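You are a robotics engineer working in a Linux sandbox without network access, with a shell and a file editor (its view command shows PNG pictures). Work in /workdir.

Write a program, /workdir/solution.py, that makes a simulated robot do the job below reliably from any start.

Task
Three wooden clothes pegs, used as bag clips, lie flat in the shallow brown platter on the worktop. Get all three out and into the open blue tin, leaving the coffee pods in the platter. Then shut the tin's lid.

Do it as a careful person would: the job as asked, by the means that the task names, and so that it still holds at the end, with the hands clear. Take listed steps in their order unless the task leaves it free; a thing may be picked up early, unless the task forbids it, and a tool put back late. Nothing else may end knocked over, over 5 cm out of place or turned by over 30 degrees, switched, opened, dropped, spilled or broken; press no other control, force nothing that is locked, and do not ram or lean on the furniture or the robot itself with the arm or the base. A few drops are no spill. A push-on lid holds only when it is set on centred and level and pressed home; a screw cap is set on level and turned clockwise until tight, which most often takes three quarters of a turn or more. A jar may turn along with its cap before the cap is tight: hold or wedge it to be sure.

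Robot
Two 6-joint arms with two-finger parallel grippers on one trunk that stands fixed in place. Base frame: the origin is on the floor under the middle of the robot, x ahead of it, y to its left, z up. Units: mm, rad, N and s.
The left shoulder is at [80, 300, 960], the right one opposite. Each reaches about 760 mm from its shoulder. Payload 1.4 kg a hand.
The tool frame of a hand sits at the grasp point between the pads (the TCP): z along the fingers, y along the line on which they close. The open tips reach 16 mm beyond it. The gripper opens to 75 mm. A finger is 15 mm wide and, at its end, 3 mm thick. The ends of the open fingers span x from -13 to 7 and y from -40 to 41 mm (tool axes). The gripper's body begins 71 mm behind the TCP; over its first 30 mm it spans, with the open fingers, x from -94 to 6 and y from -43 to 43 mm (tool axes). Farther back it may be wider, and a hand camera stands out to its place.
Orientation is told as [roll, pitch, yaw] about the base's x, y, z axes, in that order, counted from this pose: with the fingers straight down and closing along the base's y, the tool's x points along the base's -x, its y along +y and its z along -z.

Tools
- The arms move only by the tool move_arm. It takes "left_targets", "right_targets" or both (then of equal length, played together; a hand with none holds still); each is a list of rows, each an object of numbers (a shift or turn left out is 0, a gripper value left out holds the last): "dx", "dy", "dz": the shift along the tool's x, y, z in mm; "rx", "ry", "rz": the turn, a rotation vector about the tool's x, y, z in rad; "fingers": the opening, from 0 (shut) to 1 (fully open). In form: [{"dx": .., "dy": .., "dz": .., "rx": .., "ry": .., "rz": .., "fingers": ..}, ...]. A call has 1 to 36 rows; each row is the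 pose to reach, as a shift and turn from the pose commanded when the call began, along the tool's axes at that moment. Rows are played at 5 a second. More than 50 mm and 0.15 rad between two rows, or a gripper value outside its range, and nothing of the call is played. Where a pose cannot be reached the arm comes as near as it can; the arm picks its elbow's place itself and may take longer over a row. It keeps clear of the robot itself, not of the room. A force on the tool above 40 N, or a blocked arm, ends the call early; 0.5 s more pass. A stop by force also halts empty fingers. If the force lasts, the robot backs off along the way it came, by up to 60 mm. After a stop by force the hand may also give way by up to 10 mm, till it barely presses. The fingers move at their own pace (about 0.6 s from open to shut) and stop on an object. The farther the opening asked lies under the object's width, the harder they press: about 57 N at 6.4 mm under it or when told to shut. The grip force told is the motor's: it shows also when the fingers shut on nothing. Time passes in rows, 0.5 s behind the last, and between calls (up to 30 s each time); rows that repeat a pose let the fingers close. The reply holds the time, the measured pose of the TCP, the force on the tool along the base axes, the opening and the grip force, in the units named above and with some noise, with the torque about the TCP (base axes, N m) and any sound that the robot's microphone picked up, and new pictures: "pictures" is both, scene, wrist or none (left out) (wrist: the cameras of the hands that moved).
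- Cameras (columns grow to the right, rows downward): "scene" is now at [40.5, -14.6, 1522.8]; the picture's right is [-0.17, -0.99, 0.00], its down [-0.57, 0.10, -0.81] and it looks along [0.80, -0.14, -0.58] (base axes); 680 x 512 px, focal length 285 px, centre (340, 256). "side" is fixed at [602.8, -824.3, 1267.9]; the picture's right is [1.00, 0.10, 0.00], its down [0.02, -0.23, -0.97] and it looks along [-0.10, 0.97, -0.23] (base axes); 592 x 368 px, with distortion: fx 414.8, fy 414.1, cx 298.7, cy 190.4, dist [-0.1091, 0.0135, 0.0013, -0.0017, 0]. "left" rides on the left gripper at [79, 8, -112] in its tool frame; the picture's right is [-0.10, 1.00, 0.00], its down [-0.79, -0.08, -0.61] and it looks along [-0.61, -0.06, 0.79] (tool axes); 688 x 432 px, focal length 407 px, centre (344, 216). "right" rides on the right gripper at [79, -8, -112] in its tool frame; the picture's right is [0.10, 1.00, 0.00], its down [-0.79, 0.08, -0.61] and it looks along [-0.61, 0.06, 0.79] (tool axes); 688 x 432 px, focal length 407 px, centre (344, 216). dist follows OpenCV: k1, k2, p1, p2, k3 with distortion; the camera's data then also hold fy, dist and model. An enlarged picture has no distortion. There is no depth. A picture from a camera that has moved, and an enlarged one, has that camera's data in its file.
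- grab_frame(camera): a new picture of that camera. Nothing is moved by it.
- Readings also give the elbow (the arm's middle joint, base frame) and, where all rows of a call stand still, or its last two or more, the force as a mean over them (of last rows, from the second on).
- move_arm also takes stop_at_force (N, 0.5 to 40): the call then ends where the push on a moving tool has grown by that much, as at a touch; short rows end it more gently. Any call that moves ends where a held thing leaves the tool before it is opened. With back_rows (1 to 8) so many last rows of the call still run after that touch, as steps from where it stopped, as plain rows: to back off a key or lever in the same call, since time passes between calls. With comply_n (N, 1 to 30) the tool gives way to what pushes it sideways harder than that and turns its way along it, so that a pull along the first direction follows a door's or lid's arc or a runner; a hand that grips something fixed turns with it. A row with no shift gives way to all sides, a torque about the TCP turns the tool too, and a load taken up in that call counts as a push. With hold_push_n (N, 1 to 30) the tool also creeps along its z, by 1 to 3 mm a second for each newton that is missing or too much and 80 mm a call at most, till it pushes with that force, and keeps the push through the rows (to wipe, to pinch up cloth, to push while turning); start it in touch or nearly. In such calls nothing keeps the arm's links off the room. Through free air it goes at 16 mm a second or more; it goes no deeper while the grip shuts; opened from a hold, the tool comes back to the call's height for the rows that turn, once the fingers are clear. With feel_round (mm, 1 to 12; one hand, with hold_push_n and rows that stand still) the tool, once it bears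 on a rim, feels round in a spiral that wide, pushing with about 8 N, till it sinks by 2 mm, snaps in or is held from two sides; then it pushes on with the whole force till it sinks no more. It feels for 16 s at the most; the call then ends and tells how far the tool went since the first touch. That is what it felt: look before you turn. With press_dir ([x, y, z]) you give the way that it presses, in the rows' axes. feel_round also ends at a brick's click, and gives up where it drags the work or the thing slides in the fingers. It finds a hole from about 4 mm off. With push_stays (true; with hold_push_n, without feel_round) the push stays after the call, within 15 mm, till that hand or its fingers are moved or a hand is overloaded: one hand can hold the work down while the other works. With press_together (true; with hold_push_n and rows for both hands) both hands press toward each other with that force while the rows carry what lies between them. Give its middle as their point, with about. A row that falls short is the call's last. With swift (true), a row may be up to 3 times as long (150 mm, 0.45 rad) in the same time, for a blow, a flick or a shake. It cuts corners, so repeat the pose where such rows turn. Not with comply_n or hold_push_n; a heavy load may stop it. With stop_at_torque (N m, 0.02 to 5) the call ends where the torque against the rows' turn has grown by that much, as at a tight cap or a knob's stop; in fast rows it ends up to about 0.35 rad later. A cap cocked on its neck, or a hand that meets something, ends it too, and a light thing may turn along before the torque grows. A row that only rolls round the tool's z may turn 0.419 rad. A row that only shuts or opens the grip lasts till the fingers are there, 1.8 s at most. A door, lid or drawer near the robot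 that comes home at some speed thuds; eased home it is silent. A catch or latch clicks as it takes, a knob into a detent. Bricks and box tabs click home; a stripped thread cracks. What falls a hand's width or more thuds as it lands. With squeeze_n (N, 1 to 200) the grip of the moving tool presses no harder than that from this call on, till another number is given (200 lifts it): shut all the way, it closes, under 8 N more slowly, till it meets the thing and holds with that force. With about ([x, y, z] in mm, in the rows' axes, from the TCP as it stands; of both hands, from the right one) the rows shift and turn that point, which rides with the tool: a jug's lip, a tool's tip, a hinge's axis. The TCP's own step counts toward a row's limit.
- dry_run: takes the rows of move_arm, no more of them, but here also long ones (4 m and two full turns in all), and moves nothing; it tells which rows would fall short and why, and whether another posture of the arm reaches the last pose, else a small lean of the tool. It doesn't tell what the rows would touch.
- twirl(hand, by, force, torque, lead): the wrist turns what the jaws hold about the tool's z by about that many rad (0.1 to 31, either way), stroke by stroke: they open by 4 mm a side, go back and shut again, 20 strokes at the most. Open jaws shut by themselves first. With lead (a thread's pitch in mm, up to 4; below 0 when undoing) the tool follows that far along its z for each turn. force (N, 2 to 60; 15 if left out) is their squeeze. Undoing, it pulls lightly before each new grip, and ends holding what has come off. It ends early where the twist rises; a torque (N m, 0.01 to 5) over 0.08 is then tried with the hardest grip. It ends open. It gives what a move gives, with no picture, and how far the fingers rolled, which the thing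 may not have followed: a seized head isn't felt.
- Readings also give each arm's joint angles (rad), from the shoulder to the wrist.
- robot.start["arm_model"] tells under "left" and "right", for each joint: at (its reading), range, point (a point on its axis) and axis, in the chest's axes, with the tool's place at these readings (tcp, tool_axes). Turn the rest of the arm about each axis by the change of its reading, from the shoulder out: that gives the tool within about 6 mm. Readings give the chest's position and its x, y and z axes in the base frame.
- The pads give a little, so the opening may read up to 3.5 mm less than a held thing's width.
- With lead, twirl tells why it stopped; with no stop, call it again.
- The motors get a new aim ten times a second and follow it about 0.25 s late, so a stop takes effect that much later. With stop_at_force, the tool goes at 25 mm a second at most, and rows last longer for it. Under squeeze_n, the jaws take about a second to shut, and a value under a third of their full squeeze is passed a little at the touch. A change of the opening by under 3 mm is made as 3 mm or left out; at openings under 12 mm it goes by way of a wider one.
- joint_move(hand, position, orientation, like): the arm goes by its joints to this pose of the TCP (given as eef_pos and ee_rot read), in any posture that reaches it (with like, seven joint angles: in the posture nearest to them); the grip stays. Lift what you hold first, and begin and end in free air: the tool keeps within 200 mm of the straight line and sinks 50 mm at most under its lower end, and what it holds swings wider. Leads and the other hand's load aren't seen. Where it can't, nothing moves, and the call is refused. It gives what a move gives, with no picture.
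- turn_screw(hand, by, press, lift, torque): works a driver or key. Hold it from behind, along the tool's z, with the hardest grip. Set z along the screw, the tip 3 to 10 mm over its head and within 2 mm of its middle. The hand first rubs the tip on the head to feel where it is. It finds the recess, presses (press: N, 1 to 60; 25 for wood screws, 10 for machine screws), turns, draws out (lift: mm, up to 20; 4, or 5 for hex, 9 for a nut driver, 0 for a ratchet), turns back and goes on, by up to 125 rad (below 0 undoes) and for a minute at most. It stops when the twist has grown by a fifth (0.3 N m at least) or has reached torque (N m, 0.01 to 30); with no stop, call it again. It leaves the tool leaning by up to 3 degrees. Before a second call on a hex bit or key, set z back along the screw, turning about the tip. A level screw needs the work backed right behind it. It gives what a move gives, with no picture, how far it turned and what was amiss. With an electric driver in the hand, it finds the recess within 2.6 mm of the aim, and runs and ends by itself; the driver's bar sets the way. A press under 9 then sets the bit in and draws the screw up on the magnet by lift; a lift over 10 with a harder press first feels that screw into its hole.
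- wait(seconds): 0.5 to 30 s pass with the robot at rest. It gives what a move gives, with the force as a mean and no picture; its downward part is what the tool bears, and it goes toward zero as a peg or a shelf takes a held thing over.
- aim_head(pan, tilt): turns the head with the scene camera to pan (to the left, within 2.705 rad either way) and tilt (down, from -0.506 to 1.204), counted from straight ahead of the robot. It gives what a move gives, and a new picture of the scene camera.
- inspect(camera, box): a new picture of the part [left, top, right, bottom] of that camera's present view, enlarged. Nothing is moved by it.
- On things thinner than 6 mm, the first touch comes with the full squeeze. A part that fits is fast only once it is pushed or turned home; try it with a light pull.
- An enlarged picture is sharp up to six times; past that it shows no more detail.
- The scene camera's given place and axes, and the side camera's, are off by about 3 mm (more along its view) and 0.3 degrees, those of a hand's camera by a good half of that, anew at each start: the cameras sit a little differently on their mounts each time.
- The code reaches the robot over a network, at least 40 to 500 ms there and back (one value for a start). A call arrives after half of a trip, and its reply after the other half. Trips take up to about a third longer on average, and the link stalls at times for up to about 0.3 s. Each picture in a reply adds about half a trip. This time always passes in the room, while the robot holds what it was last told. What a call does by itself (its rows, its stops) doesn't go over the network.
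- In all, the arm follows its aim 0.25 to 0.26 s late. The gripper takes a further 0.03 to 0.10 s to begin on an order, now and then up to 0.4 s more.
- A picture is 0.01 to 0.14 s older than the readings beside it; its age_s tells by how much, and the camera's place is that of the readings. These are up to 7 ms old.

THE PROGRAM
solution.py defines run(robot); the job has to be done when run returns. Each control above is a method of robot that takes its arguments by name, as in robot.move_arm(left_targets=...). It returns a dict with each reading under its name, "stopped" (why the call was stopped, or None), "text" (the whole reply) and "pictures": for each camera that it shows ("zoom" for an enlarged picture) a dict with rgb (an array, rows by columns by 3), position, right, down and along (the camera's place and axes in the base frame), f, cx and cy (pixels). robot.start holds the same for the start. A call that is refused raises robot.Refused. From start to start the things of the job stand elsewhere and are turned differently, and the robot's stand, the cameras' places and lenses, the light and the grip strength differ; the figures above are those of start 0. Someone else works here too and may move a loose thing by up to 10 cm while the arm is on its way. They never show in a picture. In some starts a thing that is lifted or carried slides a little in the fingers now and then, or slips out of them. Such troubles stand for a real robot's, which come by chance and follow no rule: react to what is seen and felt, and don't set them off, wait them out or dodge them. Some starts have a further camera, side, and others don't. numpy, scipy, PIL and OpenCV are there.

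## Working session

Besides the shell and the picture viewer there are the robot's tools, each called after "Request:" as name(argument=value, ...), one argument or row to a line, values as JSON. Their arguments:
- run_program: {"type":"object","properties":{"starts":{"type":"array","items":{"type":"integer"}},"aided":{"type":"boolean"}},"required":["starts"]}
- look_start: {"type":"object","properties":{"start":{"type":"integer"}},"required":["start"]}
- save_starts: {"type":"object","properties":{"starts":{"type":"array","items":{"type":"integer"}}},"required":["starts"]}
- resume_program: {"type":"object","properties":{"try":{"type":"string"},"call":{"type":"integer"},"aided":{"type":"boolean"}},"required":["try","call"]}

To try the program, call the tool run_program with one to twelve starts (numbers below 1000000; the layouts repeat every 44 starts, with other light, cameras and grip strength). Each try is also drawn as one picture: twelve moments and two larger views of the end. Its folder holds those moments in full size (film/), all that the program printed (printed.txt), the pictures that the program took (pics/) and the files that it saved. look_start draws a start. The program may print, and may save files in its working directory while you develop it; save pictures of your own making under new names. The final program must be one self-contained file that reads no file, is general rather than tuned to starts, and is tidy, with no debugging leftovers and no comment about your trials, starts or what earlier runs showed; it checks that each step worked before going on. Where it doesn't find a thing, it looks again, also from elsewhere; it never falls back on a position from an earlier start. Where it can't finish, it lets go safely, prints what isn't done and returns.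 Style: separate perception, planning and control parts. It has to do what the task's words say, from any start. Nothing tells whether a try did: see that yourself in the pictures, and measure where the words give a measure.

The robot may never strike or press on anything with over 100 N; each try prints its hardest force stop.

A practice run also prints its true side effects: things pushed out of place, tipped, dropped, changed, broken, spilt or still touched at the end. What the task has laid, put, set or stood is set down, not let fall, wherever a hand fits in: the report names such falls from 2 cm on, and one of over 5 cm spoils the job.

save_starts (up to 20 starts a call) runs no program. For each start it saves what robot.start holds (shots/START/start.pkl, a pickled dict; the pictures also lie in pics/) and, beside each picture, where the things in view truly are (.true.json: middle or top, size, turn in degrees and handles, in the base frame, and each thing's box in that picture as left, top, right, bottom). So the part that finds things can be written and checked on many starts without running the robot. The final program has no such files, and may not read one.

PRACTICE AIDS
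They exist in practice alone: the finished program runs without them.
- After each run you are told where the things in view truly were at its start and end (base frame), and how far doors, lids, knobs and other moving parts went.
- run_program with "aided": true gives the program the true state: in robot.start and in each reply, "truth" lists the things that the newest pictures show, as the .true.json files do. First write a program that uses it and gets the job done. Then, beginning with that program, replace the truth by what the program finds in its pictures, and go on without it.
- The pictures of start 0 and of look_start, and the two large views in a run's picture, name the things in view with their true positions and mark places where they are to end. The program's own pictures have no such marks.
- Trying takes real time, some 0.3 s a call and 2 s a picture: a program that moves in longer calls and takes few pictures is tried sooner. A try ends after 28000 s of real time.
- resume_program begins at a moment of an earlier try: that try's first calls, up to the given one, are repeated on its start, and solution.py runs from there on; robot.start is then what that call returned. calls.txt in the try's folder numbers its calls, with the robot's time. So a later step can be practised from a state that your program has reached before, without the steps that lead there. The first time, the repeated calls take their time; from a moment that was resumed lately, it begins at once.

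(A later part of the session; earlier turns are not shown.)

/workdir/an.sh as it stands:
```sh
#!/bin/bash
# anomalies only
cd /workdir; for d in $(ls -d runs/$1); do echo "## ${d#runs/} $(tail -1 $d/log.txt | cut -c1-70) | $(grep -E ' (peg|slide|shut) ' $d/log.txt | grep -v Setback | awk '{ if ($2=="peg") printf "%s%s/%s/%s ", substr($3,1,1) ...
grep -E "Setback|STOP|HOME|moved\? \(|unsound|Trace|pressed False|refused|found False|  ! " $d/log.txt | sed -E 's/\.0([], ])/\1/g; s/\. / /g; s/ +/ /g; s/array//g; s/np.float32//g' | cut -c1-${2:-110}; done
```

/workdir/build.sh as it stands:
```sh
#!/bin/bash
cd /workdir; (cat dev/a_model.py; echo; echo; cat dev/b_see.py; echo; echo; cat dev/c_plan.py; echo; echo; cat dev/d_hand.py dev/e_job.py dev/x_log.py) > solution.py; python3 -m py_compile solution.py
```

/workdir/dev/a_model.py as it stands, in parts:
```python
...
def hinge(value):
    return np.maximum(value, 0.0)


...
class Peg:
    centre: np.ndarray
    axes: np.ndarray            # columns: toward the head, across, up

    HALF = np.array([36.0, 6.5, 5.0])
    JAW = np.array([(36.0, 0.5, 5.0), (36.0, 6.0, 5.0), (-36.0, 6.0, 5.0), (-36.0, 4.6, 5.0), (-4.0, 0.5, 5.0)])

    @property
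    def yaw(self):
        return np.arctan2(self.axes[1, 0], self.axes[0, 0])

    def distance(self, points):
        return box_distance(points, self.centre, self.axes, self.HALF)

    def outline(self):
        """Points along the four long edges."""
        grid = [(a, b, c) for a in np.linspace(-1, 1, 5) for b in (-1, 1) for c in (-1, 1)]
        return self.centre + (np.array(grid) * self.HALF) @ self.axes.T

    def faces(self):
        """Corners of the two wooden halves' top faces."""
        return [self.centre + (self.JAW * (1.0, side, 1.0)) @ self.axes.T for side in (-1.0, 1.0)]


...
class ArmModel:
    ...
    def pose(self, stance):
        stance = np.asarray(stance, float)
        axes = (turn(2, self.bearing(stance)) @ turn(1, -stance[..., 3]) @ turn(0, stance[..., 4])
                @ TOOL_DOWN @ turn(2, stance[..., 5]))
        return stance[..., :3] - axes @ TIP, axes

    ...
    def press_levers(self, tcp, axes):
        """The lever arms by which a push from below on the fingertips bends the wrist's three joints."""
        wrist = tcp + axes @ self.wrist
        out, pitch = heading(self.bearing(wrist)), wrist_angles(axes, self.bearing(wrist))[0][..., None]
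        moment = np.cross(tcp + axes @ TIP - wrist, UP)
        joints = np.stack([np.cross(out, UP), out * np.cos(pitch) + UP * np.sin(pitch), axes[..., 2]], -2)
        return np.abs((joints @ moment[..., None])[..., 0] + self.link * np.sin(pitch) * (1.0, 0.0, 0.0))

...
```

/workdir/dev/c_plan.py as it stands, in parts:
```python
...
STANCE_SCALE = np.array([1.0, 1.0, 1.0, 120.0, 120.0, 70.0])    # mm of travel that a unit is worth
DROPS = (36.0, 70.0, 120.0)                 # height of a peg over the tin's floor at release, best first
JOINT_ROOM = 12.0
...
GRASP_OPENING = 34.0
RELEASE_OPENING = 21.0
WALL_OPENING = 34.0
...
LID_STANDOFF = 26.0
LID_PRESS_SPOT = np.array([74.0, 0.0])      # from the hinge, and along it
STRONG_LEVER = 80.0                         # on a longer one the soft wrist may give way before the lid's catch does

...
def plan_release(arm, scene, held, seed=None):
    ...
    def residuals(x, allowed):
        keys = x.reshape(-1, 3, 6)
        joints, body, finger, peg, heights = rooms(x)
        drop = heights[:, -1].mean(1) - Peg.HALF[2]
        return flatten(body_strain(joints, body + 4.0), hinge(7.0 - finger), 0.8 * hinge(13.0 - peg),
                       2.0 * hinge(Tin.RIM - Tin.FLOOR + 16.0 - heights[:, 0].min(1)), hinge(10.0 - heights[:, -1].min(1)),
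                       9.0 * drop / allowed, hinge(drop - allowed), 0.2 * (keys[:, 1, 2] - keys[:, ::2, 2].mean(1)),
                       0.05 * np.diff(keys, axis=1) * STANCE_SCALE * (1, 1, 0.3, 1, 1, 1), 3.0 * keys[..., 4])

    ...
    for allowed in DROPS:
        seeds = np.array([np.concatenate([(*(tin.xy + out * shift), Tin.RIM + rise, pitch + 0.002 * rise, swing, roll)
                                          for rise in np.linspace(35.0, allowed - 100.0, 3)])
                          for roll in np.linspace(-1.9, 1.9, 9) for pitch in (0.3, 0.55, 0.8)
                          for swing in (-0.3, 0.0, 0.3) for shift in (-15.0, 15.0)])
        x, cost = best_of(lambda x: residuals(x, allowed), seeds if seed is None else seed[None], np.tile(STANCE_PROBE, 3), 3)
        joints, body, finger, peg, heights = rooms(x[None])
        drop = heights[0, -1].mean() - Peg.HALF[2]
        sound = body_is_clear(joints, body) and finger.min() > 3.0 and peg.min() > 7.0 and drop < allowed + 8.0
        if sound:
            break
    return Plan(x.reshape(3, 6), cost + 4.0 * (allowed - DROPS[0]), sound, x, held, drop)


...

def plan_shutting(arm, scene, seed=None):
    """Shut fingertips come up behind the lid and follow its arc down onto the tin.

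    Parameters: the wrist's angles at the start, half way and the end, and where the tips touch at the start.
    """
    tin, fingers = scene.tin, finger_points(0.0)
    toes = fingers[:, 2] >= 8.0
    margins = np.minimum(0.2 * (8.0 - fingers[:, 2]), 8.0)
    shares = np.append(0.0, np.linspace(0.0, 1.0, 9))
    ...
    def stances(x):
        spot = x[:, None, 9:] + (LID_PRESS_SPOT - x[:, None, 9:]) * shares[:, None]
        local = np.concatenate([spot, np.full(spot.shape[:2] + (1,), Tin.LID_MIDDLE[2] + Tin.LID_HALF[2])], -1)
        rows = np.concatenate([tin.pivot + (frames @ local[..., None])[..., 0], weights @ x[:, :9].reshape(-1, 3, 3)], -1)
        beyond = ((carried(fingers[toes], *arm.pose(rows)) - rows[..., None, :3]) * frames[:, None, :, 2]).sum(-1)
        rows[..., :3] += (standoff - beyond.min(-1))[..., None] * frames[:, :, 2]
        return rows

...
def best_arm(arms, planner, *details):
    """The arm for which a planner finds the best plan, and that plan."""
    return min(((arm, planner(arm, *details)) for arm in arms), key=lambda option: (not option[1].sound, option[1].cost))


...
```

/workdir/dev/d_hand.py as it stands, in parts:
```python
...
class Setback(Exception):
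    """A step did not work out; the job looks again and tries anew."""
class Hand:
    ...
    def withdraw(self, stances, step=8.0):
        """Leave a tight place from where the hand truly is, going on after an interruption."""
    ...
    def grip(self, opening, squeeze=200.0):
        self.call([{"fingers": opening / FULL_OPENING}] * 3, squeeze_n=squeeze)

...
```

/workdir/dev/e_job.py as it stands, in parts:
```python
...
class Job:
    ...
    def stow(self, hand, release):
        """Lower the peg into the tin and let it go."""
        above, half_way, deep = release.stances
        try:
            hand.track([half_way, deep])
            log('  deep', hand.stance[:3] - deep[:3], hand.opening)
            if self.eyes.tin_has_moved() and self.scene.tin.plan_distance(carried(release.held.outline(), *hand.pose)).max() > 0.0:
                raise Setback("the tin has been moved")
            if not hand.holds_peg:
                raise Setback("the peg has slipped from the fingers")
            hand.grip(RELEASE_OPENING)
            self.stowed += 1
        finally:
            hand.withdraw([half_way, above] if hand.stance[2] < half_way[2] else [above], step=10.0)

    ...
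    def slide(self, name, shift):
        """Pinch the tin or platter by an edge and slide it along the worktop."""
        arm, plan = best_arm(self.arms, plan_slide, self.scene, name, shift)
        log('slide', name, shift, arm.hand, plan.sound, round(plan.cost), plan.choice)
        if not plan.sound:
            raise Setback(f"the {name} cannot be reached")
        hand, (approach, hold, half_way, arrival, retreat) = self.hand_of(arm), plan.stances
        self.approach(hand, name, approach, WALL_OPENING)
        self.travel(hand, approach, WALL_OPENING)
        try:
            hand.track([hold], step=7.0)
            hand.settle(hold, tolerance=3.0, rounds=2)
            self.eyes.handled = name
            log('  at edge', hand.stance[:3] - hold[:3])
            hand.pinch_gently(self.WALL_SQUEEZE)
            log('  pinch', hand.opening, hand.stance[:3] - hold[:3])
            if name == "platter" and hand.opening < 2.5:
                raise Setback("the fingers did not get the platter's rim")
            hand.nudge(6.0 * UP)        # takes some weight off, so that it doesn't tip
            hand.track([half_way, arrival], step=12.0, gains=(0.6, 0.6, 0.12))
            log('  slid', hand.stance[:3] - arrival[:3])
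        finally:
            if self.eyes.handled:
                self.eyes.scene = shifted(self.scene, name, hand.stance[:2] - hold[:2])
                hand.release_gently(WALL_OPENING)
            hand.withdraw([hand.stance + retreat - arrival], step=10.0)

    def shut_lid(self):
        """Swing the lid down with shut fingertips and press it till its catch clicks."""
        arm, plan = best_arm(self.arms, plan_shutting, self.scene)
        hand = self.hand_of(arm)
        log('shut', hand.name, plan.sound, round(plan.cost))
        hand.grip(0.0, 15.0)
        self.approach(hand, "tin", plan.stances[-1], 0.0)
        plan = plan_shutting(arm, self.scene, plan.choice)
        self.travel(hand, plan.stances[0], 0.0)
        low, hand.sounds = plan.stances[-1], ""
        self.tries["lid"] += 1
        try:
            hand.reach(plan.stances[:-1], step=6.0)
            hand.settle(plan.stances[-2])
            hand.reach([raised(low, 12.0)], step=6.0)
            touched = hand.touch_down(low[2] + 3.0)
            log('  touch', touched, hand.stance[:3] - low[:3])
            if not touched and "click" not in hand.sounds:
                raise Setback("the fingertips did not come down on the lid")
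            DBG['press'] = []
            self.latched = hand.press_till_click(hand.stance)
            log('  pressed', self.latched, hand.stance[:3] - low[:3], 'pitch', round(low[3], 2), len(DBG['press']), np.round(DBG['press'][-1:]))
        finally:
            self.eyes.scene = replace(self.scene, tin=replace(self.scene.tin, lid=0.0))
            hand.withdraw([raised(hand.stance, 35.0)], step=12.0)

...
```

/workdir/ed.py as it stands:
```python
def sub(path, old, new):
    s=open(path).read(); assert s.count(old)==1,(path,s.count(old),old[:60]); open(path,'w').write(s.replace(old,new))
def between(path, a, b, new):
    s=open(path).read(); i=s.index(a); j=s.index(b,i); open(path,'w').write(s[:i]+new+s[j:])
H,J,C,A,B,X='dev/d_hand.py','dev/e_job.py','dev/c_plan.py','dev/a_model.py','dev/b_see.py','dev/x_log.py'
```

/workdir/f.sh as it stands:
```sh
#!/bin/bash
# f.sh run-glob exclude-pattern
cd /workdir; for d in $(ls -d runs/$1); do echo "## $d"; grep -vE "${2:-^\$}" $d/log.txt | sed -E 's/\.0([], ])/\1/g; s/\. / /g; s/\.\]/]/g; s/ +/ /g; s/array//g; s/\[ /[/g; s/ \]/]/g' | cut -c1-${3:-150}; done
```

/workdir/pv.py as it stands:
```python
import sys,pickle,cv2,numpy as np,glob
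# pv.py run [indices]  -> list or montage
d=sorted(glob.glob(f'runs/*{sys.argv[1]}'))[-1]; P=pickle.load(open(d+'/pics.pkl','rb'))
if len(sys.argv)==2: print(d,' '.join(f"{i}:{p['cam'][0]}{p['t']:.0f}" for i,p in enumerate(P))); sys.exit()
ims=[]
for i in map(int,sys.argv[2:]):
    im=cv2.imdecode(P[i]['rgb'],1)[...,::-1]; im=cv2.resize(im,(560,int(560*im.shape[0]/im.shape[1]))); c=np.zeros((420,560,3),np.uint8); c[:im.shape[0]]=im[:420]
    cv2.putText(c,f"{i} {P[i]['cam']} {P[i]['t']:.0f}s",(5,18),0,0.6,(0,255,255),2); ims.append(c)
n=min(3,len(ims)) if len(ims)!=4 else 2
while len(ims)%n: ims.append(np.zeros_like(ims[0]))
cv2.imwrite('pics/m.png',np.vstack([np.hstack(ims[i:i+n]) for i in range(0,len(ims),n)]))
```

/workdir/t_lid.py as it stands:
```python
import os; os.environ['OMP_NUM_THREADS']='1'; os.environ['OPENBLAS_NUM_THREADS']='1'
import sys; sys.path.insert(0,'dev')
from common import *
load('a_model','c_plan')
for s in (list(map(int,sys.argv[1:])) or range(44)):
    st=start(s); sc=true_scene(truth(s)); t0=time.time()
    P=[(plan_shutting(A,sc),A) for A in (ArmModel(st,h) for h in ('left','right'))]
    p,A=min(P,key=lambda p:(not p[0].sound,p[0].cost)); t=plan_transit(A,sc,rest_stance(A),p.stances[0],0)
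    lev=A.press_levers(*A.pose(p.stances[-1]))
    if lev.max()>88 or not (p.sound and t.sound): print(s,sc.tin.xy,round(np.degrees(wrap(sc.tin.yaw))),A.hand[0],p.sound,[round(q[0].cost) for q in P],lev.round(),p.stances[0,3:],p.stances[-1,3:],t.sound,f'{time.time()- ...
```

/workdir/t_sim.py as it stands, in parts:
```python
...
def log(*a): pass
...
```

View /workdir/pics/m.png

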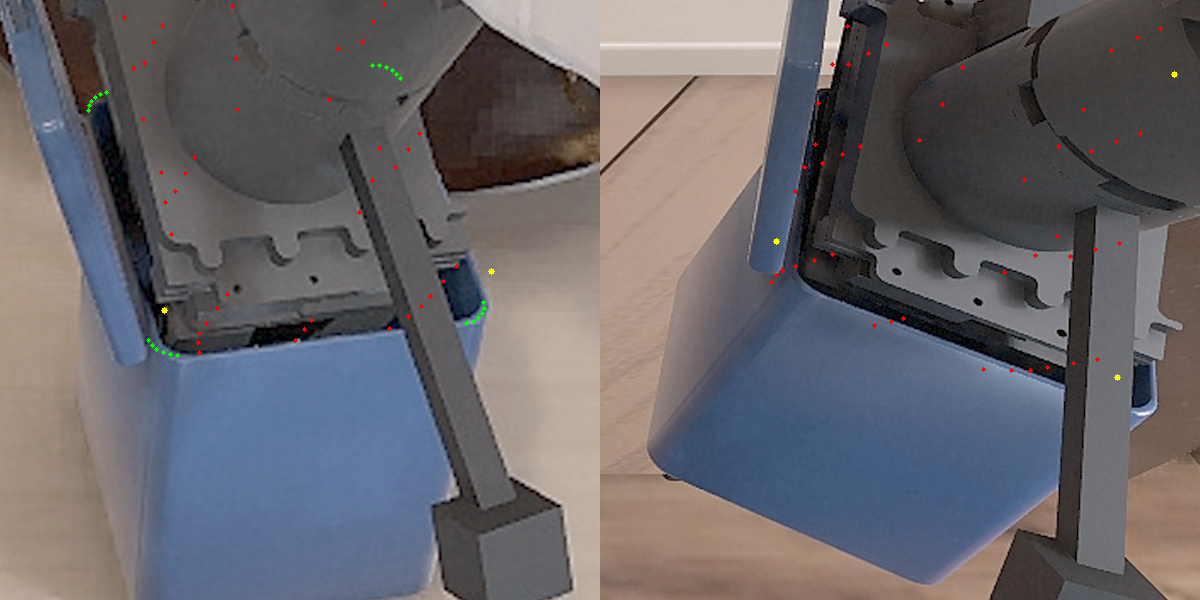

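```bash
cd /workdir && python3 - <<'E'
from ed import *
sub(C,'RELEASE_OPENING = 21.0','RELEASE_OPENING = 19.0')
sub(C,'hinge(7.0 - finger), 0.8 * hinge(13.0 - peg)','hinge(9.0 - finger), 0.8 * hinge(13.0 - peg)')
sub(C,'finger.min() > 3.0 and peg.min() > 7.0','finger.min() > 4.5 and peg.min() > 7.0')
sub(C,'DROPS = (36.0, 70.0, 120.0) ','DROPS = (38.0, 70.0, 120.0) ')
sub(C,'''LID_PRESS_SPOT = np.array([74.0, 0.0])      # from the hinge, and along it
''','''PRESS_SPOTS = (72.0, 78.0, 82.0, 82.0)      # how far from its hinge the lid is pressed, try after try
''')
sub(C,'def plan_shutting(arm, scene, seed=None):','def plan_shutting(arm, scene, press_spot, seed=None):')
sub(C,'(LID_PRESS_SPOT - x[:, None, 9:])','((press_spot, 0.0) - x[:, None, 9:])')
sub(J,'''        arm, plan = best_arm(self.arms, plan_shutting, self.scene)
''','''        spot = PRESS_SPOTS[self.tries["lid"]]
        arm, plan = best_arm(self.arms, plan_shutting, self.scene, spot)
''')
sub(J,'plan_shutting(arm, self.scene, plan.choice)','plan_shutting(arm, self.scene, spot, plan.choice)')
sub(J,"'pitch', round(low[3], 2),","'wrist', np.round(low[3:], 2).tolist(), arm.press_levers(*arm.pose(low)).round(),")
sub(J,'''            hand.grip(RELEASE_OPENING)
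            self.stowed += 1
''','''            for _ in range(self.TRIES):
                hand.grip(RELEASE_OPENING)
                log('  opened', hand.opening)
                hand.grip(0.0, self.PEG_SQUEEZE)        # shows that the peg is gone; open fingers could jam in the tin's mouth
                if hand.is_empty:
                    self.stowed += 1
                    return
                log('  ! still held', hand.opening)
                hand.withdraw([hand.stance + 0.25 * (half_way - deep)])
            raise Setback("the peg does not leave the fingers")
''')
sub(H,'''    @property
    def force(self):''','''    @property
    def is_empty(self):
        return self.opening < 2.5

    @property
    def force(self):''')
sub(J,'if name == "platter" and hand.opening < 2.5:','if name == "platter" and hand.is_empty:')
E
sed -i 's/plan_shutting(A,sc)/plan_shutting(A,sc,72.)/' t_lid.py; ./build.sh; grep -n "plan_shutting\|LID_PRESS" t_sim.py dev/*.py
```

```text
t_sim.py:26:    a,p=best_arm(arms,plan_shutting,sc); out.append(f"L{p.cost:.0f}"+('' if p.sound else ' NOLID'))
dev/c_plan.py:270:def plan_shutting(arm, scene, press_spot, seed=None):
dev/e_job.py:334:        arm, plan = best_arm(self.arms, plan_shutting, self.scene, spot)
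dev/e_job.py:339:        plan = plan_shutting(arm, self.scene, spot, plan.choice)
dev/x_main.py:24:    p, H = min(((plan_shutting(H.arm, sc), H) for H in hands), key=lambda o:o[0].cost); s = p.stances
```

Request:
run_program(
  starts=[96,104,114,115,116,117,118,119],
)

```text
start 96: the program ran to its end; ended at 636 s after 507 calls; force stops 0; side effects: none; picture: runs/023_start96/film.png
truly, at the start (base frame, mm): clothes peg middle [755.0, 45.0, 891.0], turned 0.0 degrees; soda tin middle [591.0, 23.0, 937.0], turned 71.0 degrees; clothes peg middle [752.0, 5.0, 891.0], turned 0.0 degrees; clothes peg middle [784.0, -48.0, 891.0], turned 8.0 degrees; soda tin lid middle [534.0, 43.0, 1040.0], turned to 105.0 degrees (shut 0.0, open 105.0); coffee maker switch middle [796.0, 410.0, 898.0], turned to -10.0 degrees (shut -10.0, open 10.0); sink left door middle [575.0, -328.0, 494.0], turned to 0.0 degrees (shut 0.0, open 105.0); baking cupboard door middle [575.0, 362.0, 494.0], turned to 0.0 degrees (shut 0.0, open 105.0)
truly, at the end (base frame, mm): clothes peg middle [613.0, -80.0, 889.0], turned 80.0 degrees; soda tin middle [604.0, -69.0, 937.0], turned 57.0 degrees; clothes peg middle [630.0, -76.0, 896.0], turned 45.0 degrees; clothes peg middle [615.0, -66.0, 899.0], turned 36.0 degrees; soda tin lid middle [605.0, -70.0, 1000.0], turned to -0.0 degrees (shut 0.0, open 105.0)
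truly, parts that move: soda tin lid turns from 0 (shut) to 105 (open) degrees: 105 at the start, -0 to 105 on the way, -0 at the end; coffee maker switch turns from -10 (shut) to 10 (open) degrees: -10 at the start, -10 to -10 on the way, -10 at the end; sink left door turns from 0 (shut) to 105 (open) degrees: 0 at the start, 0 to 0 on the way, 0 at the end; baking cupboard door turns from 0 (shut) to 105 (open) degrees: 0 at the start, 0 to 0 on the way, 0 at the end; cutlery drawer slides from 0 (shut) to 368 (open) mm: 0 at the start, 0 to 0 on the way, 0 at the end; pod machine lid turns from 0 (shut) to 100 (open) degrees: -0 at the start, -0 to -0 on the way, -0 at the end

start 104: the program ran to its end; ended at 308 s after 326 calls; force stops 0; side effects: none; picture: runs/023_start104/film.png
truly, at the start (base frame, mm): clothes peg middle [705.0, -105.0, 891.0], turned 0.0 degrees; soda tin middle [532.0, -82.0, 937.0], turned 9.0 degrees; clothes peg middle [702.0, -145.0, 891.0], turned 0.0 degrees; clothes peg middle [734.0, -198.0, 891.0], turned 8.0 degrees; soda tin lid middle [522.0, -22.0, 1040.0], turned to 105.0 degrees (shut 0.0, open 105.0); coffee maker switch middle [746.0, 260.0, 898.0], turned to -10.0 degrees (shut -10.0, open 10.0); cutlery drawer middle [700.0, -138.0, 728.0], slid to 0.0 (shut 0.0, open 368.0); platter middle [760.0, -130.0, 899.0], turned 0.0 degrees; baking cupboard door middle [525.0, 212.0, 494.0], turned to 0.0 degrees (shut 0.0, open 105.0); coffee pod middle [771.0, -100.0, 897.0], turned 0.0 degrees; coffee pad middle [800.0, 450.0, 899.0], turned 0.0 degrees; coffee jug middle [801.0, 312.0, 1010.0], turned 150.0 degrees; coffee pod middle [800.0, -150.0, 897.0], turned 0.0 degrees; sink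 left door middle [525.0, -478.0, 494.0], turned to 0.0 degrees (shut 0.0, open 105.0)
truly, at the end (base frame, mm): clothes peg middle [531.0, -66.0, 899.0], turned 19.0 degrees; soda tin middle [536.0, -83.0, 937.0], turned 11.0 degrees; clothes peg middle [528.0, -68.0, 889.0], turned 23.0 degrees; clothes peg middle [534.0, -90.0, 890.0], turned 15.0 degrees; soda tin lid middle [537.0, -85.0, 1000.0], turned to -0.0 degrees (shut 0.0, open 105.0)
truly, parts that move: soda tin lid turns from 0 (shut) to 105 (open) degrees: 105 at the start, -0 to 105 on the way, -0 at the end; coffee maker switch turns from -10 (shut) to 10 (open) degrees: -10 at the start, -10 to -10 on the way, -10 at the end; cutlery drawer slides from 0 (shut) to 368 (open) mm: 0 at the start, 0 to 0 on the way, 0 at the end; baking cupboard door turns from 0 (shut) to 105 (open) degrees: 0 at the start, 0 to 0 on the way, 0 at the end; sink left door turns from 0 (shut) to 105 (open) degrees: 0 at the start, 0 to 0 on the way, 0 at the end; pod machine lid turns from 0 (shut) to 100 (open) degrees: -0 at the start, -0 to -0 on the way, -0 at the end; pod coffee machine cup key slides from 0 (shut) to 3 (open) mm: -0 at the start, -0 to -0 on the way, -0 at the end; kettle lid turns from 0 (shut) to 82 (open) degrees: -0 at the start, -0 to -0 on the way, -0 at the end

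start 114: the program ran to its end; ended at 389 s after 306 calls; force stops 0; side effects: none; picture: runs/023_start114/film.png
truly, at the start (base frame, mm): clothes peg middle [605.0, -5.0, 891.0], turned 0.0 degrees; soda tin middle [439.0, 173.0, 937.0], turned 60.0 degrees; clothes peg middle [602.0, -45.0, 891.0], turned 0.0 degrees; clothes peg middle [634.0, -98.0, 891.0], turned 8.0 degrees; soda tin lid middle [386.0, 203.0, 1040.0], turned to 105.0 degrees (shut 0.0, open 105.0); coffee maker switch middle [646.0, 360.0, 898.0], turned to -10.0 degrees (shut -10.0, open 10.0); baking cupboard door middle [425.0, 312.0, 494.0], turned to 0.0 degrees (shut 0.0, open 105.0); sink left door middle [425.0, -378.0, 494.0], turned to 0.0 degrees (shut 0.0, open 105.0); cutlery drawer middle [600.0, -38.0, 728.0], slid to 0.0 (shut 0.0, open 368.0); coffee jug middle [701.0, 412.0, 1010.0], turned 150.0 degrees; platter middle [660.0, -30.0, 899.0], turned 0.0 degrees
truly, at the end (base frame, mm): clothes peg middle [444.0, 178.0, 899.0], turned -117.0 degrees; soda tin middle [442.0, 173.0, 937.0], turned 60.0 degrees; clothes peg middle [440.0, 166.0, 889.0], turned 62.0 degrees; clothes peg middle [423.0, 192.0, 889.0], turned 63.0 degrees; soda tin lid middle [443.0, 173.0, 1000.0], turned to -0.0 degrees (shut 0.0, open 105.0); coffee maker switch middle [646.0, 360.0, 898.0], turned to -10.0 degrees (shut -10.0, open 10.0)
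truly, parts that move: soda tin lid turns from 0 (shut) to 105 (open) degrees: 105 at the start, -0 to 105 on the way, -0 at the end; coffee maker switch turns from -10 (shut) to 10 (open) degrees: -10 at the start, -10 to -10 on the way, -10 at the end; baking cupboard door turns from 0 (shut) to 105 (open) degrees: 0 at the start, 0 to 0 on the way, 0 at the end; sink left door turns from 0 (shut) to 105 (open) degrees: 0 at the start, 0 to 0 on the way, 0 at the end; cutlery drawer slides from 0 (shut) to 368 (open) mm: 0 at the start, 0 to 0 on the way, 0 at the end; pod machine lid turns from 0 (shut) to 100 (open) degrees: -0 at the start, -0 to -0 on the way, -0 at the end; pod coffee machine cup key slides from 0 (shut) to 3 (open) mm: -0 at the start, -0 to -0 on the way, -0 at the end; kettle lid turns from 0 (shut) to 82 (open) degrees: -0 at the start, -0 to -0 on the way, -0 at the end

start 115: the program ran to its end; ended at 379 s after 374 calls; force stops 0; side effects: none; picture: runs/023_start115/film.png
truly, at the start (base frame, mm): clothes peg middle [707.0, -290.0, 891.0], turned -45.0 degrees; soda tin middle [587.0, -156.0, 937.0], turned -126.0 degrees; clothes peg middle [677.0, -316.0, 891.0], turned -45.0 degrees; clothes peg middle [662.0, -376.0, 891.0], turned -37.0 degrees; soda tin lid middle [636.0, -191.0, 1040.0], turned to 105.0 degrees (shut 0.0, open 105.0); cutlery drawer middle [681.0, -310.0, 728.0], slid to 0.0 (shut 0.0, open 368.0); sink left door middle [316.0, -426.0, 494.0], turned to 0.0 degrees (shut 0.0, open 105.0); platter middle [728.0, -346.0, 899.0], turned -45.0 degrees; wooden board middle [633.0, -583.0, 887.0], turned -48.0 degrees; coffee pod middle [742.0, -389.0, 897.0], turned -45.0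 degrees
truly, at the end (base frame, mm): clothes peg middle [591.0, -160.0, 900.0], turned 45.0 degrees; soda tin middle [588.0, -152.0, 937.0], turned -128.0 degrees; clothes peg middle [608.0, -160.0, 890.0], turned 51.0 degrees; clothes peg middle [589.0, -157.0, 889.0], turned 45.0 degrees; soda tin lid middle [587.0, -151.0, 1000.0], turned to -0.0 degrees (shut 0.0, open 105.0); wooden board middle [633.0, -583.0, 887.0], turned -48.0 degrees
truly, parts that move: soda tin lid turns from 0 (shut) to 105 (open) degrees: 105 at the start, -0 to 105 on the way, -0 at the end; cutlery drawer slides from 0 (shut) to 368 (open) mm: 0 at the start, 0 to 0 on the way, 0 at the end; sink left door turns from 0 (shut) to 105 (open) degrees: 0 at the start, 0 to 0 on the way, 0 at the end; kettle lid turns from 0 (shut) to 82 (open) degrees: -0 at the start, -0 to -0 on the way, -0 at the end; pod machine lid turns from 0 (shut) to 100 (open) degrees: -0 at the start, -0 to -0 on the way, -0 at the end; coffee maker switch turns from -10 (shut) to 10 (open) degrees: -10 at the start, -10 to -10 on the way, -10 at the end

start 116: the program ran to its end; ended at 288 s after 294 calls; force stops 0; side effects: none; picture: runs/023_start116/film.png
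truly, at the start (base frame, mm): clothes peg middle [605.0, -205.0, 891.0], turned 0.0 degrees; soda tin middle [458.0, -10.0, 937.0], turned 145.0 degrees; clothes peg middle [602.0, -245.0, 891.0], turned 0.0 degrees; clothes peg middle [634.0, -298.0, 891.0], turned 8.0 degrees; soda tin lid middle [423.0, -60.0, 1040.0], turned to 105.0 degrees (shut 0.0, open 105.0); cutlery drawer middle [600.0, -238.0, 728.0], slid to 0.0 (shut 0.0, open 368.0); platter middle [660.0, -230.0, 899.0], turned 0.0 degrees; coffee maker switch middle [646.0, 160.0, 898.0], turned to -10.0 degrees (shut -10.0, open 10.0); coffee pod middle [671.0, -200.0, 897.0], turned 0.0 degrees; coffee pod middle [700.0, -250.0, 897.0], turned 0.0 degrees; coffee pad middle [700.0, 350.0, 899.0], turned 0.0 degrees; lemon middle [670.0, 490.0, 913.0], turned 80.0 degrees; coffee pod middle [717.0, -200.0, 897.0], turned 0.0 degrees; coffee jug middle [701.0, 212.0, 1010.0], turned 150.0 degrees; pan cupboard door middle [425.0, 457.0, 494.0], turned to 0.0 degrees (shut 0.0, open 105.0); round tray middle [730.0, 435.0, 892.0], turned 0.0 degrees
truly, at the end (base frame, mm): clothes peg middle [466.0, -8.0, 890.0], turned 144.0 degrees; soda tin middle [459.0, -9.0, 937.0], turned 144.0 degrees; clothes peg middle [446.0, -25.0, 890.0], turned 142.0 degrees; clothes peg middle [472.0, 18.0, 889.0], turned 141.0 degrees; soda tin lid middle [460.0, -8.0, 1000.0], turned to -0.0 degrees (shut 0.0, open 105.0); lemon middle [670.0, 490.0, 913.0], turned 80.0 degrees
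truly, parts that move: soda tin lid turns from 0 (shut) to 105 (open) degrees: 105 at the start, -0 to 105 on the way, -0 at the end; cutlery drawer slides from 0 (shut) to 368 (open) mm: 0 at the start, 0 to 0 on the way, 0 at the end; coffee maker switch turns from -10 (shut) to 10 (open) degrees: -10 at the start, -10 to -10 on the way, -10 at the end; pan cupboard door turns from 0 (shut) to 105 (open) degrees: 0 at the start, 0 to 0 on the way, 0 at the end; pod machine lid turns from 0 (shut) to 100 (open) degrees: -0 at the start, -0 to -0 on the way, -0 at the end; kettle lid turns from 0 (shut) to 82 (open) degrees: -0 at the start, -0 to -0 on the way, -0 at the end; pod coffee machine cup key slides from 0 (shut) to 3 (open) mm: -0 at the start, -0 to -0 on the way, -0 at the end

start 117: the program ran to its end; ended at 340 s after 330 calls; force stops 0; side effects: none; picture: runs/023_start117/film.png
truly, at the start (base frame, mm): clothes peg middle [605.0, -5.0, 891.0], turned 0.0 degrees; soda tin middle [447.0, 230.0, 937.0], turned 14.0 degrees; clothes peg middle [602.0, -45.0, 891.0], turned 0.0 degrees; clothes peg middle [634.0, -98.0, 891.0], turned 8.0 degrees; soda tin lid middle [432.0, 289.0, 1040.0], turned to 105.0 degrees (shut 0.0, open 105.0); coffee maker switch middle [646.0, 360.0, 898.0], turned to -10.0 degrees (shut -10.0, open 10.0); sink left door middle [425.0, -378.0, 494.0], turned to 0.0 degrees (shut 0.0, open 105.0); baking cupboard door middle [425.0, 312.0, 494.0], turned to 0.0 degrees (shut 0.0, open 105.0); cutlery drawer middle [600.0, -38.0, 728.0], slid to 0.0 (shut 0.0, open 368.0); coffee jug middle [701.0, 412.0, 1010.0], turned 150.0 degrees; coffee pad middle [700.0, 550.0, 899.0], turned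 0.0 degrees; platter middle [660.0, -30.0, 899.0], turned 0.0 degrees
truly, at the end (base frame, mm): clothes peg middle [451.0, 217.0, 896.0], turned -2.0 degrees; soda tin middle [452.0, 229.0, 937.0], turned 14.0 degrees; clothes peg middle [446.0, 231.0, 889.0], turned 24.0 degrees; clothes peg middle [450.0, 260.0, 890.0], turned 8.0 degrees; soda tin lid middle [452.0, 227.0, 1000.0], turned to -0.0 degrees (shut 0.0, open 105.0); coffee maker switch middle [646.0, 360.0, 898.0], turned to -10.0 degrees (shut -10.0, open 10.0)
truly, parts that move: soda tin lid turns from 0 (shut) to 105 (open) degrees: 105 at the start, -0 to 105 on the way, -0 at the end; coffee maker switch turns from -10 (shut) to 10 (open) degrees: -10 at the start, -10 to -10 on the way, -10 at the end; sink left door turns from 0 (shut) to 105 (open) degrees: 0 at the start, 0 to 0 on the way, 0 at the end; baking cupboard door turns from 0 (shut) to 105 (open) degrees: 0 at the start, 0 to 0 on the way, 0 at the end; cutlery drawer slides from 0 (shut) to 368 (open) mm: 0 at the start, 0 to 0 on the way, 0 at the end; pod machine lid turns from 0 (shut) to 100 (open) degrees: -0 at the start, -0 to -0 on the way, -0 at the end; pod coffee machine cup key slides from 0 (shut) to 3 (open) mm: -0 at the start, -0 to -0 on the way, -0 at the end; kettle lid turns from 0 (shut) to 82 (open) degrees: -0 at the start, -0 to -0 on the way, -0 at the end

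start 118: the program ran to its end; ended at 310 s after 327 calls; force stops 0; side effects: none; picture: runs/023_start118/film.png
truly, at the start (base frame, mm): clothes peg middle [605.0, -5.0, 891.0], turned 0.0 degrees; soda tin middle [424.0, 36.0, 937.0], turned -1.0 degrees; clothes peg middle [602.0, -45.0, 891.0], turned 0.0 degrees; clothes peg middle [634.0, -98.0, 891.0], turned 8.0 degrees; soda tin lid middle [425.0, 97.0, 1040.0], turned to 105.0 degrees (shut 0.0, open 105.0); coffee maker switch middle [646.0, 360.0, 898.0], turned to -10.0 degrees (shut -10.0, open 10.0); baking cupboard door middle [425.0, 312.0, 494.0], turned to 0.0 degrees (shut 0.0, open 105.0); sink left door middle [425.0, -378.0, 494.0], turned to 0.0 degrees (shut 0.0, open 105.0); cutlery drawer middle [600.0, -38.0, 728.0], slid to 0.0 (shut 0.0, open 368.0); coffee jug middle [701.0, 412.0, 1010.0], turned 150.0 degrees; platter middle [660.0, -30.0, 899.0], turned 0.0 degrees
truly, at the end (base frame, mm): clothes peg middle [417.0, 47.0, 889.0], turned 3.0 degrees; soda tin middle [425.0, 35.0, 937.0], turned -1.0 degrees; clothes peg middle [417.0, 22.0, 889.0], turned -6.0 degrees; clothes peg middle [432.0, 47.0, 899.0], turned 6.0 degrees; soda tin lid middle [424.0, 33.0, 1000.0], turned to -0.0 degrees (shut 0.0, open 105.0); coffee maker switch middle [646.0, 360.0, 898.0], turned to -10.0 degrees (shut -10.0, open 10.0)
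truly, parts that move: soda tin lid turns from 0 (shut) to 105 (open) degrees: 105 at the start, -0 to 105 on the way, -0 at the end; coffee maker switch turns from -10 (shut) to 10 (open) degrees: -10 at the start, -10 to -10 on the way, -10 at the end; baking cupboard door turns from 0 (shut) to 105 (open) degrees: 0 at the start, 0 to 0 on the way, 0 at the end; sink left door turns from 0 (shut) to 105 (open) degrees: 0 at the start, 0 to 0 on the way, 0 at the end; cutlery drawer slides from 0 (shut) to 368 (open) mm: 0 at the start, 0 to 0 on the way, 0 at the end; pod machine lid turns from 0 (shut) to 100 (open) degrees: -0 at the start, -0 to -0 on the way, -0 at the end; kettle lid turns from 0 (shut) to 82 (open) degrees: -0 at the start, -0 to -0 on the way, -0 at the end

start 119: the program ran to its end; ended at 555 s after 529 calls; force stops 0; side effects: soda tin tipped; soda tin was pushed out of place; soda tin was dropped, not set down; picture: runs/023_start119/film.png
truly, at the start (base frame, mm): clothes peg middle [605.0, 95.0, 891.0], turned 0.0 degrees; soda tin middle [416.0, 133.0, 937.0], turned -93.0 degrees; clothes peg middle [602.0, 55.0, 891.0], turned 0.0 degrees; clothes peg middle [634.0, 2.0, 891.0], turned 8.0 degrees; soda tin lid middle [477.0, 129.0, 1040.0], turned to 105.0 degrees (shut 0.0, open 105.0); coffee maker switch middle [646.0, 460.0, 898.0], turned to -10.0 degrees (shut -10.0, open 10.0); cutlery drawer middle [600.0, 62.0, 728.0], slid to 0.0 (shut 0.0, open 368.0); sink left door middle [425.0, -278.0, 494.0], turned to 0.0 degrees (shut 0.0, open 105.0); coffee pod middle [671.0, 100.0, 897.0], turned 0.0 degrees; platter middle [660.0, 70.0, 899.0], turned 0.0 degrees; baking cupboard door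 middle [425.0, 412.0, 494.0], turned to 0.0 degrees (shut 0.0, open 105.0)
truly, at the end (base frame, mm): clothes peg middle [179.0, 96.0, 51.0], turned 110.0 degrees; soda tin middle [394.0, -69.0, 49.0], turned 89.0 degrees; clothes peg middle [142.0, 75.0, 52.0], turned 120.0 degrees; clothes peg middle [186.0, 127.0, 5.0], turned 102.0 degrees; soda tin lid middle [458.0, -71.0, 56.0], turned to 2.6 degrees (shut 0.0, open 105.0); coffee maker switch middle [646.0, 460.0, 898.0], turned to -10.0 degrees (shut -10.0, open 10.0)
truly, parts that move: soda tin lid turns from 0 (shut) to 105 (open) degrees: 105 at the start, 2.6 to 105 on the way, 2.6 at the end; coffee maker switch turns from -10 (shut) to 10 (open) degrees: -10 at the start, -10 to -10 on the way, -10 at the end; cutlery drawer slides from 0 (shut) to 368 (open) mm: 0 at the start, 0 to 0 on the way, 0 at the end; sink left door turns from 0 (shut) to 105 (open) degrees: 0 at the start, 0 to 0 on the way, 0 at the end; baking cupboard door turns from 0 (shut) to 105 (open) degrees: 0 at the start, 0 to 0 on the way, 0 at the end; pod machine lid turns from 0 (shut) to 100 (open) degrees: -0 at the start, -0 to -0 on the way, -0 at the end; pod coffee machine cup key slides from 0 (shut) to 3 (open) mm: -0 at the start, -0 to -0 on the way, -0 at the end; kettle lid turns from 0 (shut) to 82 (open) degrees: -0 at the start, -0 to -0 on the way, -0 at the end
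```

```bash
cd /workdir && ./an.sh '023_*' | awk '!/not to be seen/ || !s++'; grep -h "pressed" runs/023*/log.txt | sed -E 's/\.0([], ])/\1/g; s/\. / /g; s/ +/ /g' | cut -d' ' -f3-; grep -h opened runs/023*/log.txt | awk '{printf "%s ",$3}'; ./f.sh 023_start119 'not to be seen' | tail -32; python3 pv.py 023_start119 | cut -c1-1100
```

```text
## 023_start104 The pegs are in the tin and its lid is shut. | r3/135/37 r8/172/38 r88/124/36 Lr5 
## 023_start114 The pegs are in the tin and its lid is shut. | l2/91/32 l1/116/38 r1/386/98 Ll2 
## 023_start115 The pegs are in the tin and its lid is shut. | r1/223/39 r84/241/41 r270/227/39 r135/188/41 Lr32 
235 Setback: the fingers did not get the peg
## 023_start116 The pegs are in the tin and its lid is shut. | r4/110/38 r0/269/73 r0/129/38 Lr1 
## 023_start117 The pegs are in the tin and its lid is shut. | l1/59/29 l0/67/32 l166/58/30 Ll1 
## 023_start118 The pegs are in the tin and its lid is shut. | l3/63/31 r4/127/36 r4/114/31 Ll1 
## 023_start119 Not done: the lid is not shut | l5/73/32 l25/81/33 l289/84/32 l10/94/36 Lr20 
275 Setback: the fingers did not get the peg
403 ! 426 heard: thud, thud, thud, thud
412 Setback: the fingertips did not come down on the lid
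424 Setback: the tin or the platter is not to be seen
## 023_start96 The pegs are in the tin and its lid is shut. | St Sp r18/242/70 r12/276/72 r6/273/69 r11/340/74 Sp St Lr135 
188 moved? (([ 20.5, -42.7]), 1, 105) [1725, 0, 2237]
188 HOME tin [611 -17.9]
188 Setback: the tin has been moved
189 moved? (([ 19.2, -26.9]), 3, 105) [361, 0, 683]
189 HOME tin [630.1 -44.8]
189 Setback: the tin has been moved
True [ 1.3 -0.3 3.7] wrist [0.6, -0.43, -0.06] [80 75 16.] 8 [[56 -2 -1 13 4 1 -5 10 -2.]]
True [ 5.5 -3.8 1 ] wrist [0.45, -0.04, -0.89] [80 43 15.] 2 [[14 -1 0 4 3 -2 -4 4 -1.]]
True [-0.4 2.1 5.8] wrist [0.37, 0.2, 1.81] [82 83 13.] 4 [[28 2 -2 8 2 2 -4 5 1.]]
True [-0 1.4 7.6] wrist [0.45, 0.04, 0.73] [80 35 14.] 8 [[56 -1 -2 13 1 1 -6 11 2.]]
True [ 3.2 -3.1 0.7] wrist [0.51, -0.18, -0.3] [80 45 13.] 5 [[35 -4 1 11 3 -1 -4 7 -1.]]
True [ 2.8 -3.2 5.7] wrist [0.5, -0.15, -0.45] [80 46 14.] 4 [[28 -5 4 6 2 -2 -4 6 -1.]]
True [ 1 -2 6.6] wrist [0.87, -0.5, -1.19] [117 103 35.] 13 [[91 -6 -3 10 2 1 -8 16 -3.]]
17.1 18.5 18.2 19.2 19.2 19.2 19.2 19.2 19.2 19.3 19.2 19.3 19.1 19.1 19.5 18.7 19.2 19.2 19.4 19.4 19.4 18.6 18.6 19.4 261 tracked 5 [2 1 8] [1 1 8] [1 1 -6]
267 touch True [-0.3 0.6 -3.1]
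269 grip 0.0
275 tracked 5 [3 4 9] [1 4 5] [0 -1 8]
275 Setback: the fingers did not get the peg
290 found True [0.76]
290 scene [416.8 132.9] -3 105 [661 72.2] [[626, 33]] 3 stowed 2
290 peg left [625.7 32.5 891] -19 10 94 36
308 sight platter [0 6 -14] [4.1 2.6 -1.2] 0.43 [2347, 2346]
308 confirm 0.62 [1.1 0.4 0] 0.54
308 refit [1.1 0.4 0] 1 True 7 [-19 0.2 0.7 0 26.5 0.8]
316 tracked 5 [1 1 5] [1 1 3] [2 1 -8]
323 touch True [-0.5 0.8 -3.4]
325 grip 11.5
330 tracked 5 [4 2 15] [2 1 15] [0 -1 9]
330 viewpoint True 8 [-27.4 -7.5 34.7 -0 -0 0]
339 sight tin [-1 2 -6] [2.4 3.2 -2] 0.92 [42456, 42452]
339 release True 93 drop 37
358 tracked 14 [2 2 5] [2 1 5] [0 1 -4]
358 deep [0.2 0.9 0.3] 11.5
359 opened 19.4
366 tracked 6 [1 1 8] [1 1 1] [0 -1 5]
371 tracked 6 [1 1 3] [0 1 3] [-1 0 5]
377 scene [416.9 133.3] -3 105 [661 72.4] [] 3 stowed 3
377 shut right True 20
383 viewpoint True 21 [-20.8 -74.1 101.7 0.1 0 -0.1]
387 sight tin [-2 -12 -3] [-4.1 2.4 -2.2] 0.9 [32231, 32220]
403 ! 426 heard: thud, thud, thud, thud
410 touch False [-0.3 -0.6 -11.7]
412 tracked 3 [1 0 15] [1 0 5] [-1 0 -2]
412 Setback: the fingertips did not come down on the lid
Not done: the lid is not shut
runs/023_start119 0:s7 1:z7 2:z7 3:l7 4:r7 5:z13 6:l13 7:z20 8:z28 9:z29 10:z30 11:l30 12:z39 13:z49 14:z50 15:z51 16:z52 17:z54 18:z55 19:z56 20:z57 21:z58 22:z59 23:l59 24:z82 25:z84 26:z85 27:z86 28:z87 29:z88 30:z89 31:z90 32:l90 33:z93 34:z94 35:z95 36:z96 37:z98 38:z98 39:z111 40:z125 41:z126 42:s130 43:z130 44:z130 45:z135 46:z136 47:z137 48:l137 49:z150 50:z151 51:z152 52:z153 53:z154 54:z155 55:z157 56:z158 57:z159 58:z160 59:z161 60:l161 61:z185 62:z186 63:z187 64:z188 65:z190 66:z191 67:z193 68:z195 69:l195 70:z197 71:z198 72:z200 73:z201 74:z202 75:z214 76:z229 77:z230 78:s234 79:z234 80:z234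 81:z241 82:z242 83:z243 84:z244 85:z246 86:z247 87:z248 88:z250 89:z251 90:z252 91:z254 92:l254 93:z276 94:z277 95:z278 96:z279 97:z281 98:z282 99:z283 100:z284 101:z285 102:s290 103:z290 104:z290 105:z296 106:z298 107:z299 108:z300 109:z301 110:z302 111:z303 112:z304 113:z305 114:z306 115:z308 116:l308 117:z331 118:z332 119:z334 120:z335 121:z336 122:z337 123:z338 124:z339 125:l339 126:z342 127:z343 128:z344 129:z345 130:z346 131:z358 132:z372 133:z373 134:s377 135:z377 136:z377 137
```

```bash
cd /workdir && python3 pv.py 023_start119 | cut -c1100-1300; sed -n 412,440p runs/023_start119/calls.txt | tr '\n' ';'; ls runs/023_start119/film
```

```text
7:r387 138:z390 139:z391 140:z392 141:z393 142:z394 143:z395 144:z413 145:s419 146:s420 147:s422 148:s424 149:s425 150:s426 151:s428 152:s430 153:s431 154:s432 155:s434 156:s436 157:s437 158:s438 159:s
412 387.4 s move_arm;413 387.5 s grab_frame;414 389.8 s move_arm;415 389.9 s inspect;416 390.9 s move_arm;417 391.0 s inspect;418 392.0 s move_arm;419 392.1 s inspect;420 393.1 s move_arm;421 393.2 s inspect;422 394.2 s move_arm;423 394.3 s inspect;424 395.1 s move_arm;425 395.2 s inspect;426 403.0 s move_arm;427 404.0 s move_arm;428 406.2 s move_arm;429 407.6 s move_arm;430 408.5 s move_arm;431 409.5 s move_arm;432 410.3 s move_arm;433 411.1 s move_arm;434 411.8 s move_arm;435 412.9 s move_arm;436 413.0 s inspect;437 417.8 s move_arm;438 418.9 s aim_head;439 420.4 s aim_head;440 422.1 s aim_head;00_0s.png
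01_438s.png
02_468s.png
03_492s.png
04_504s.png
05_516s.png
06_525s.png
07_536s.png
08_540s.png
09_546s.png
10_550s.png
11_555s.png
```

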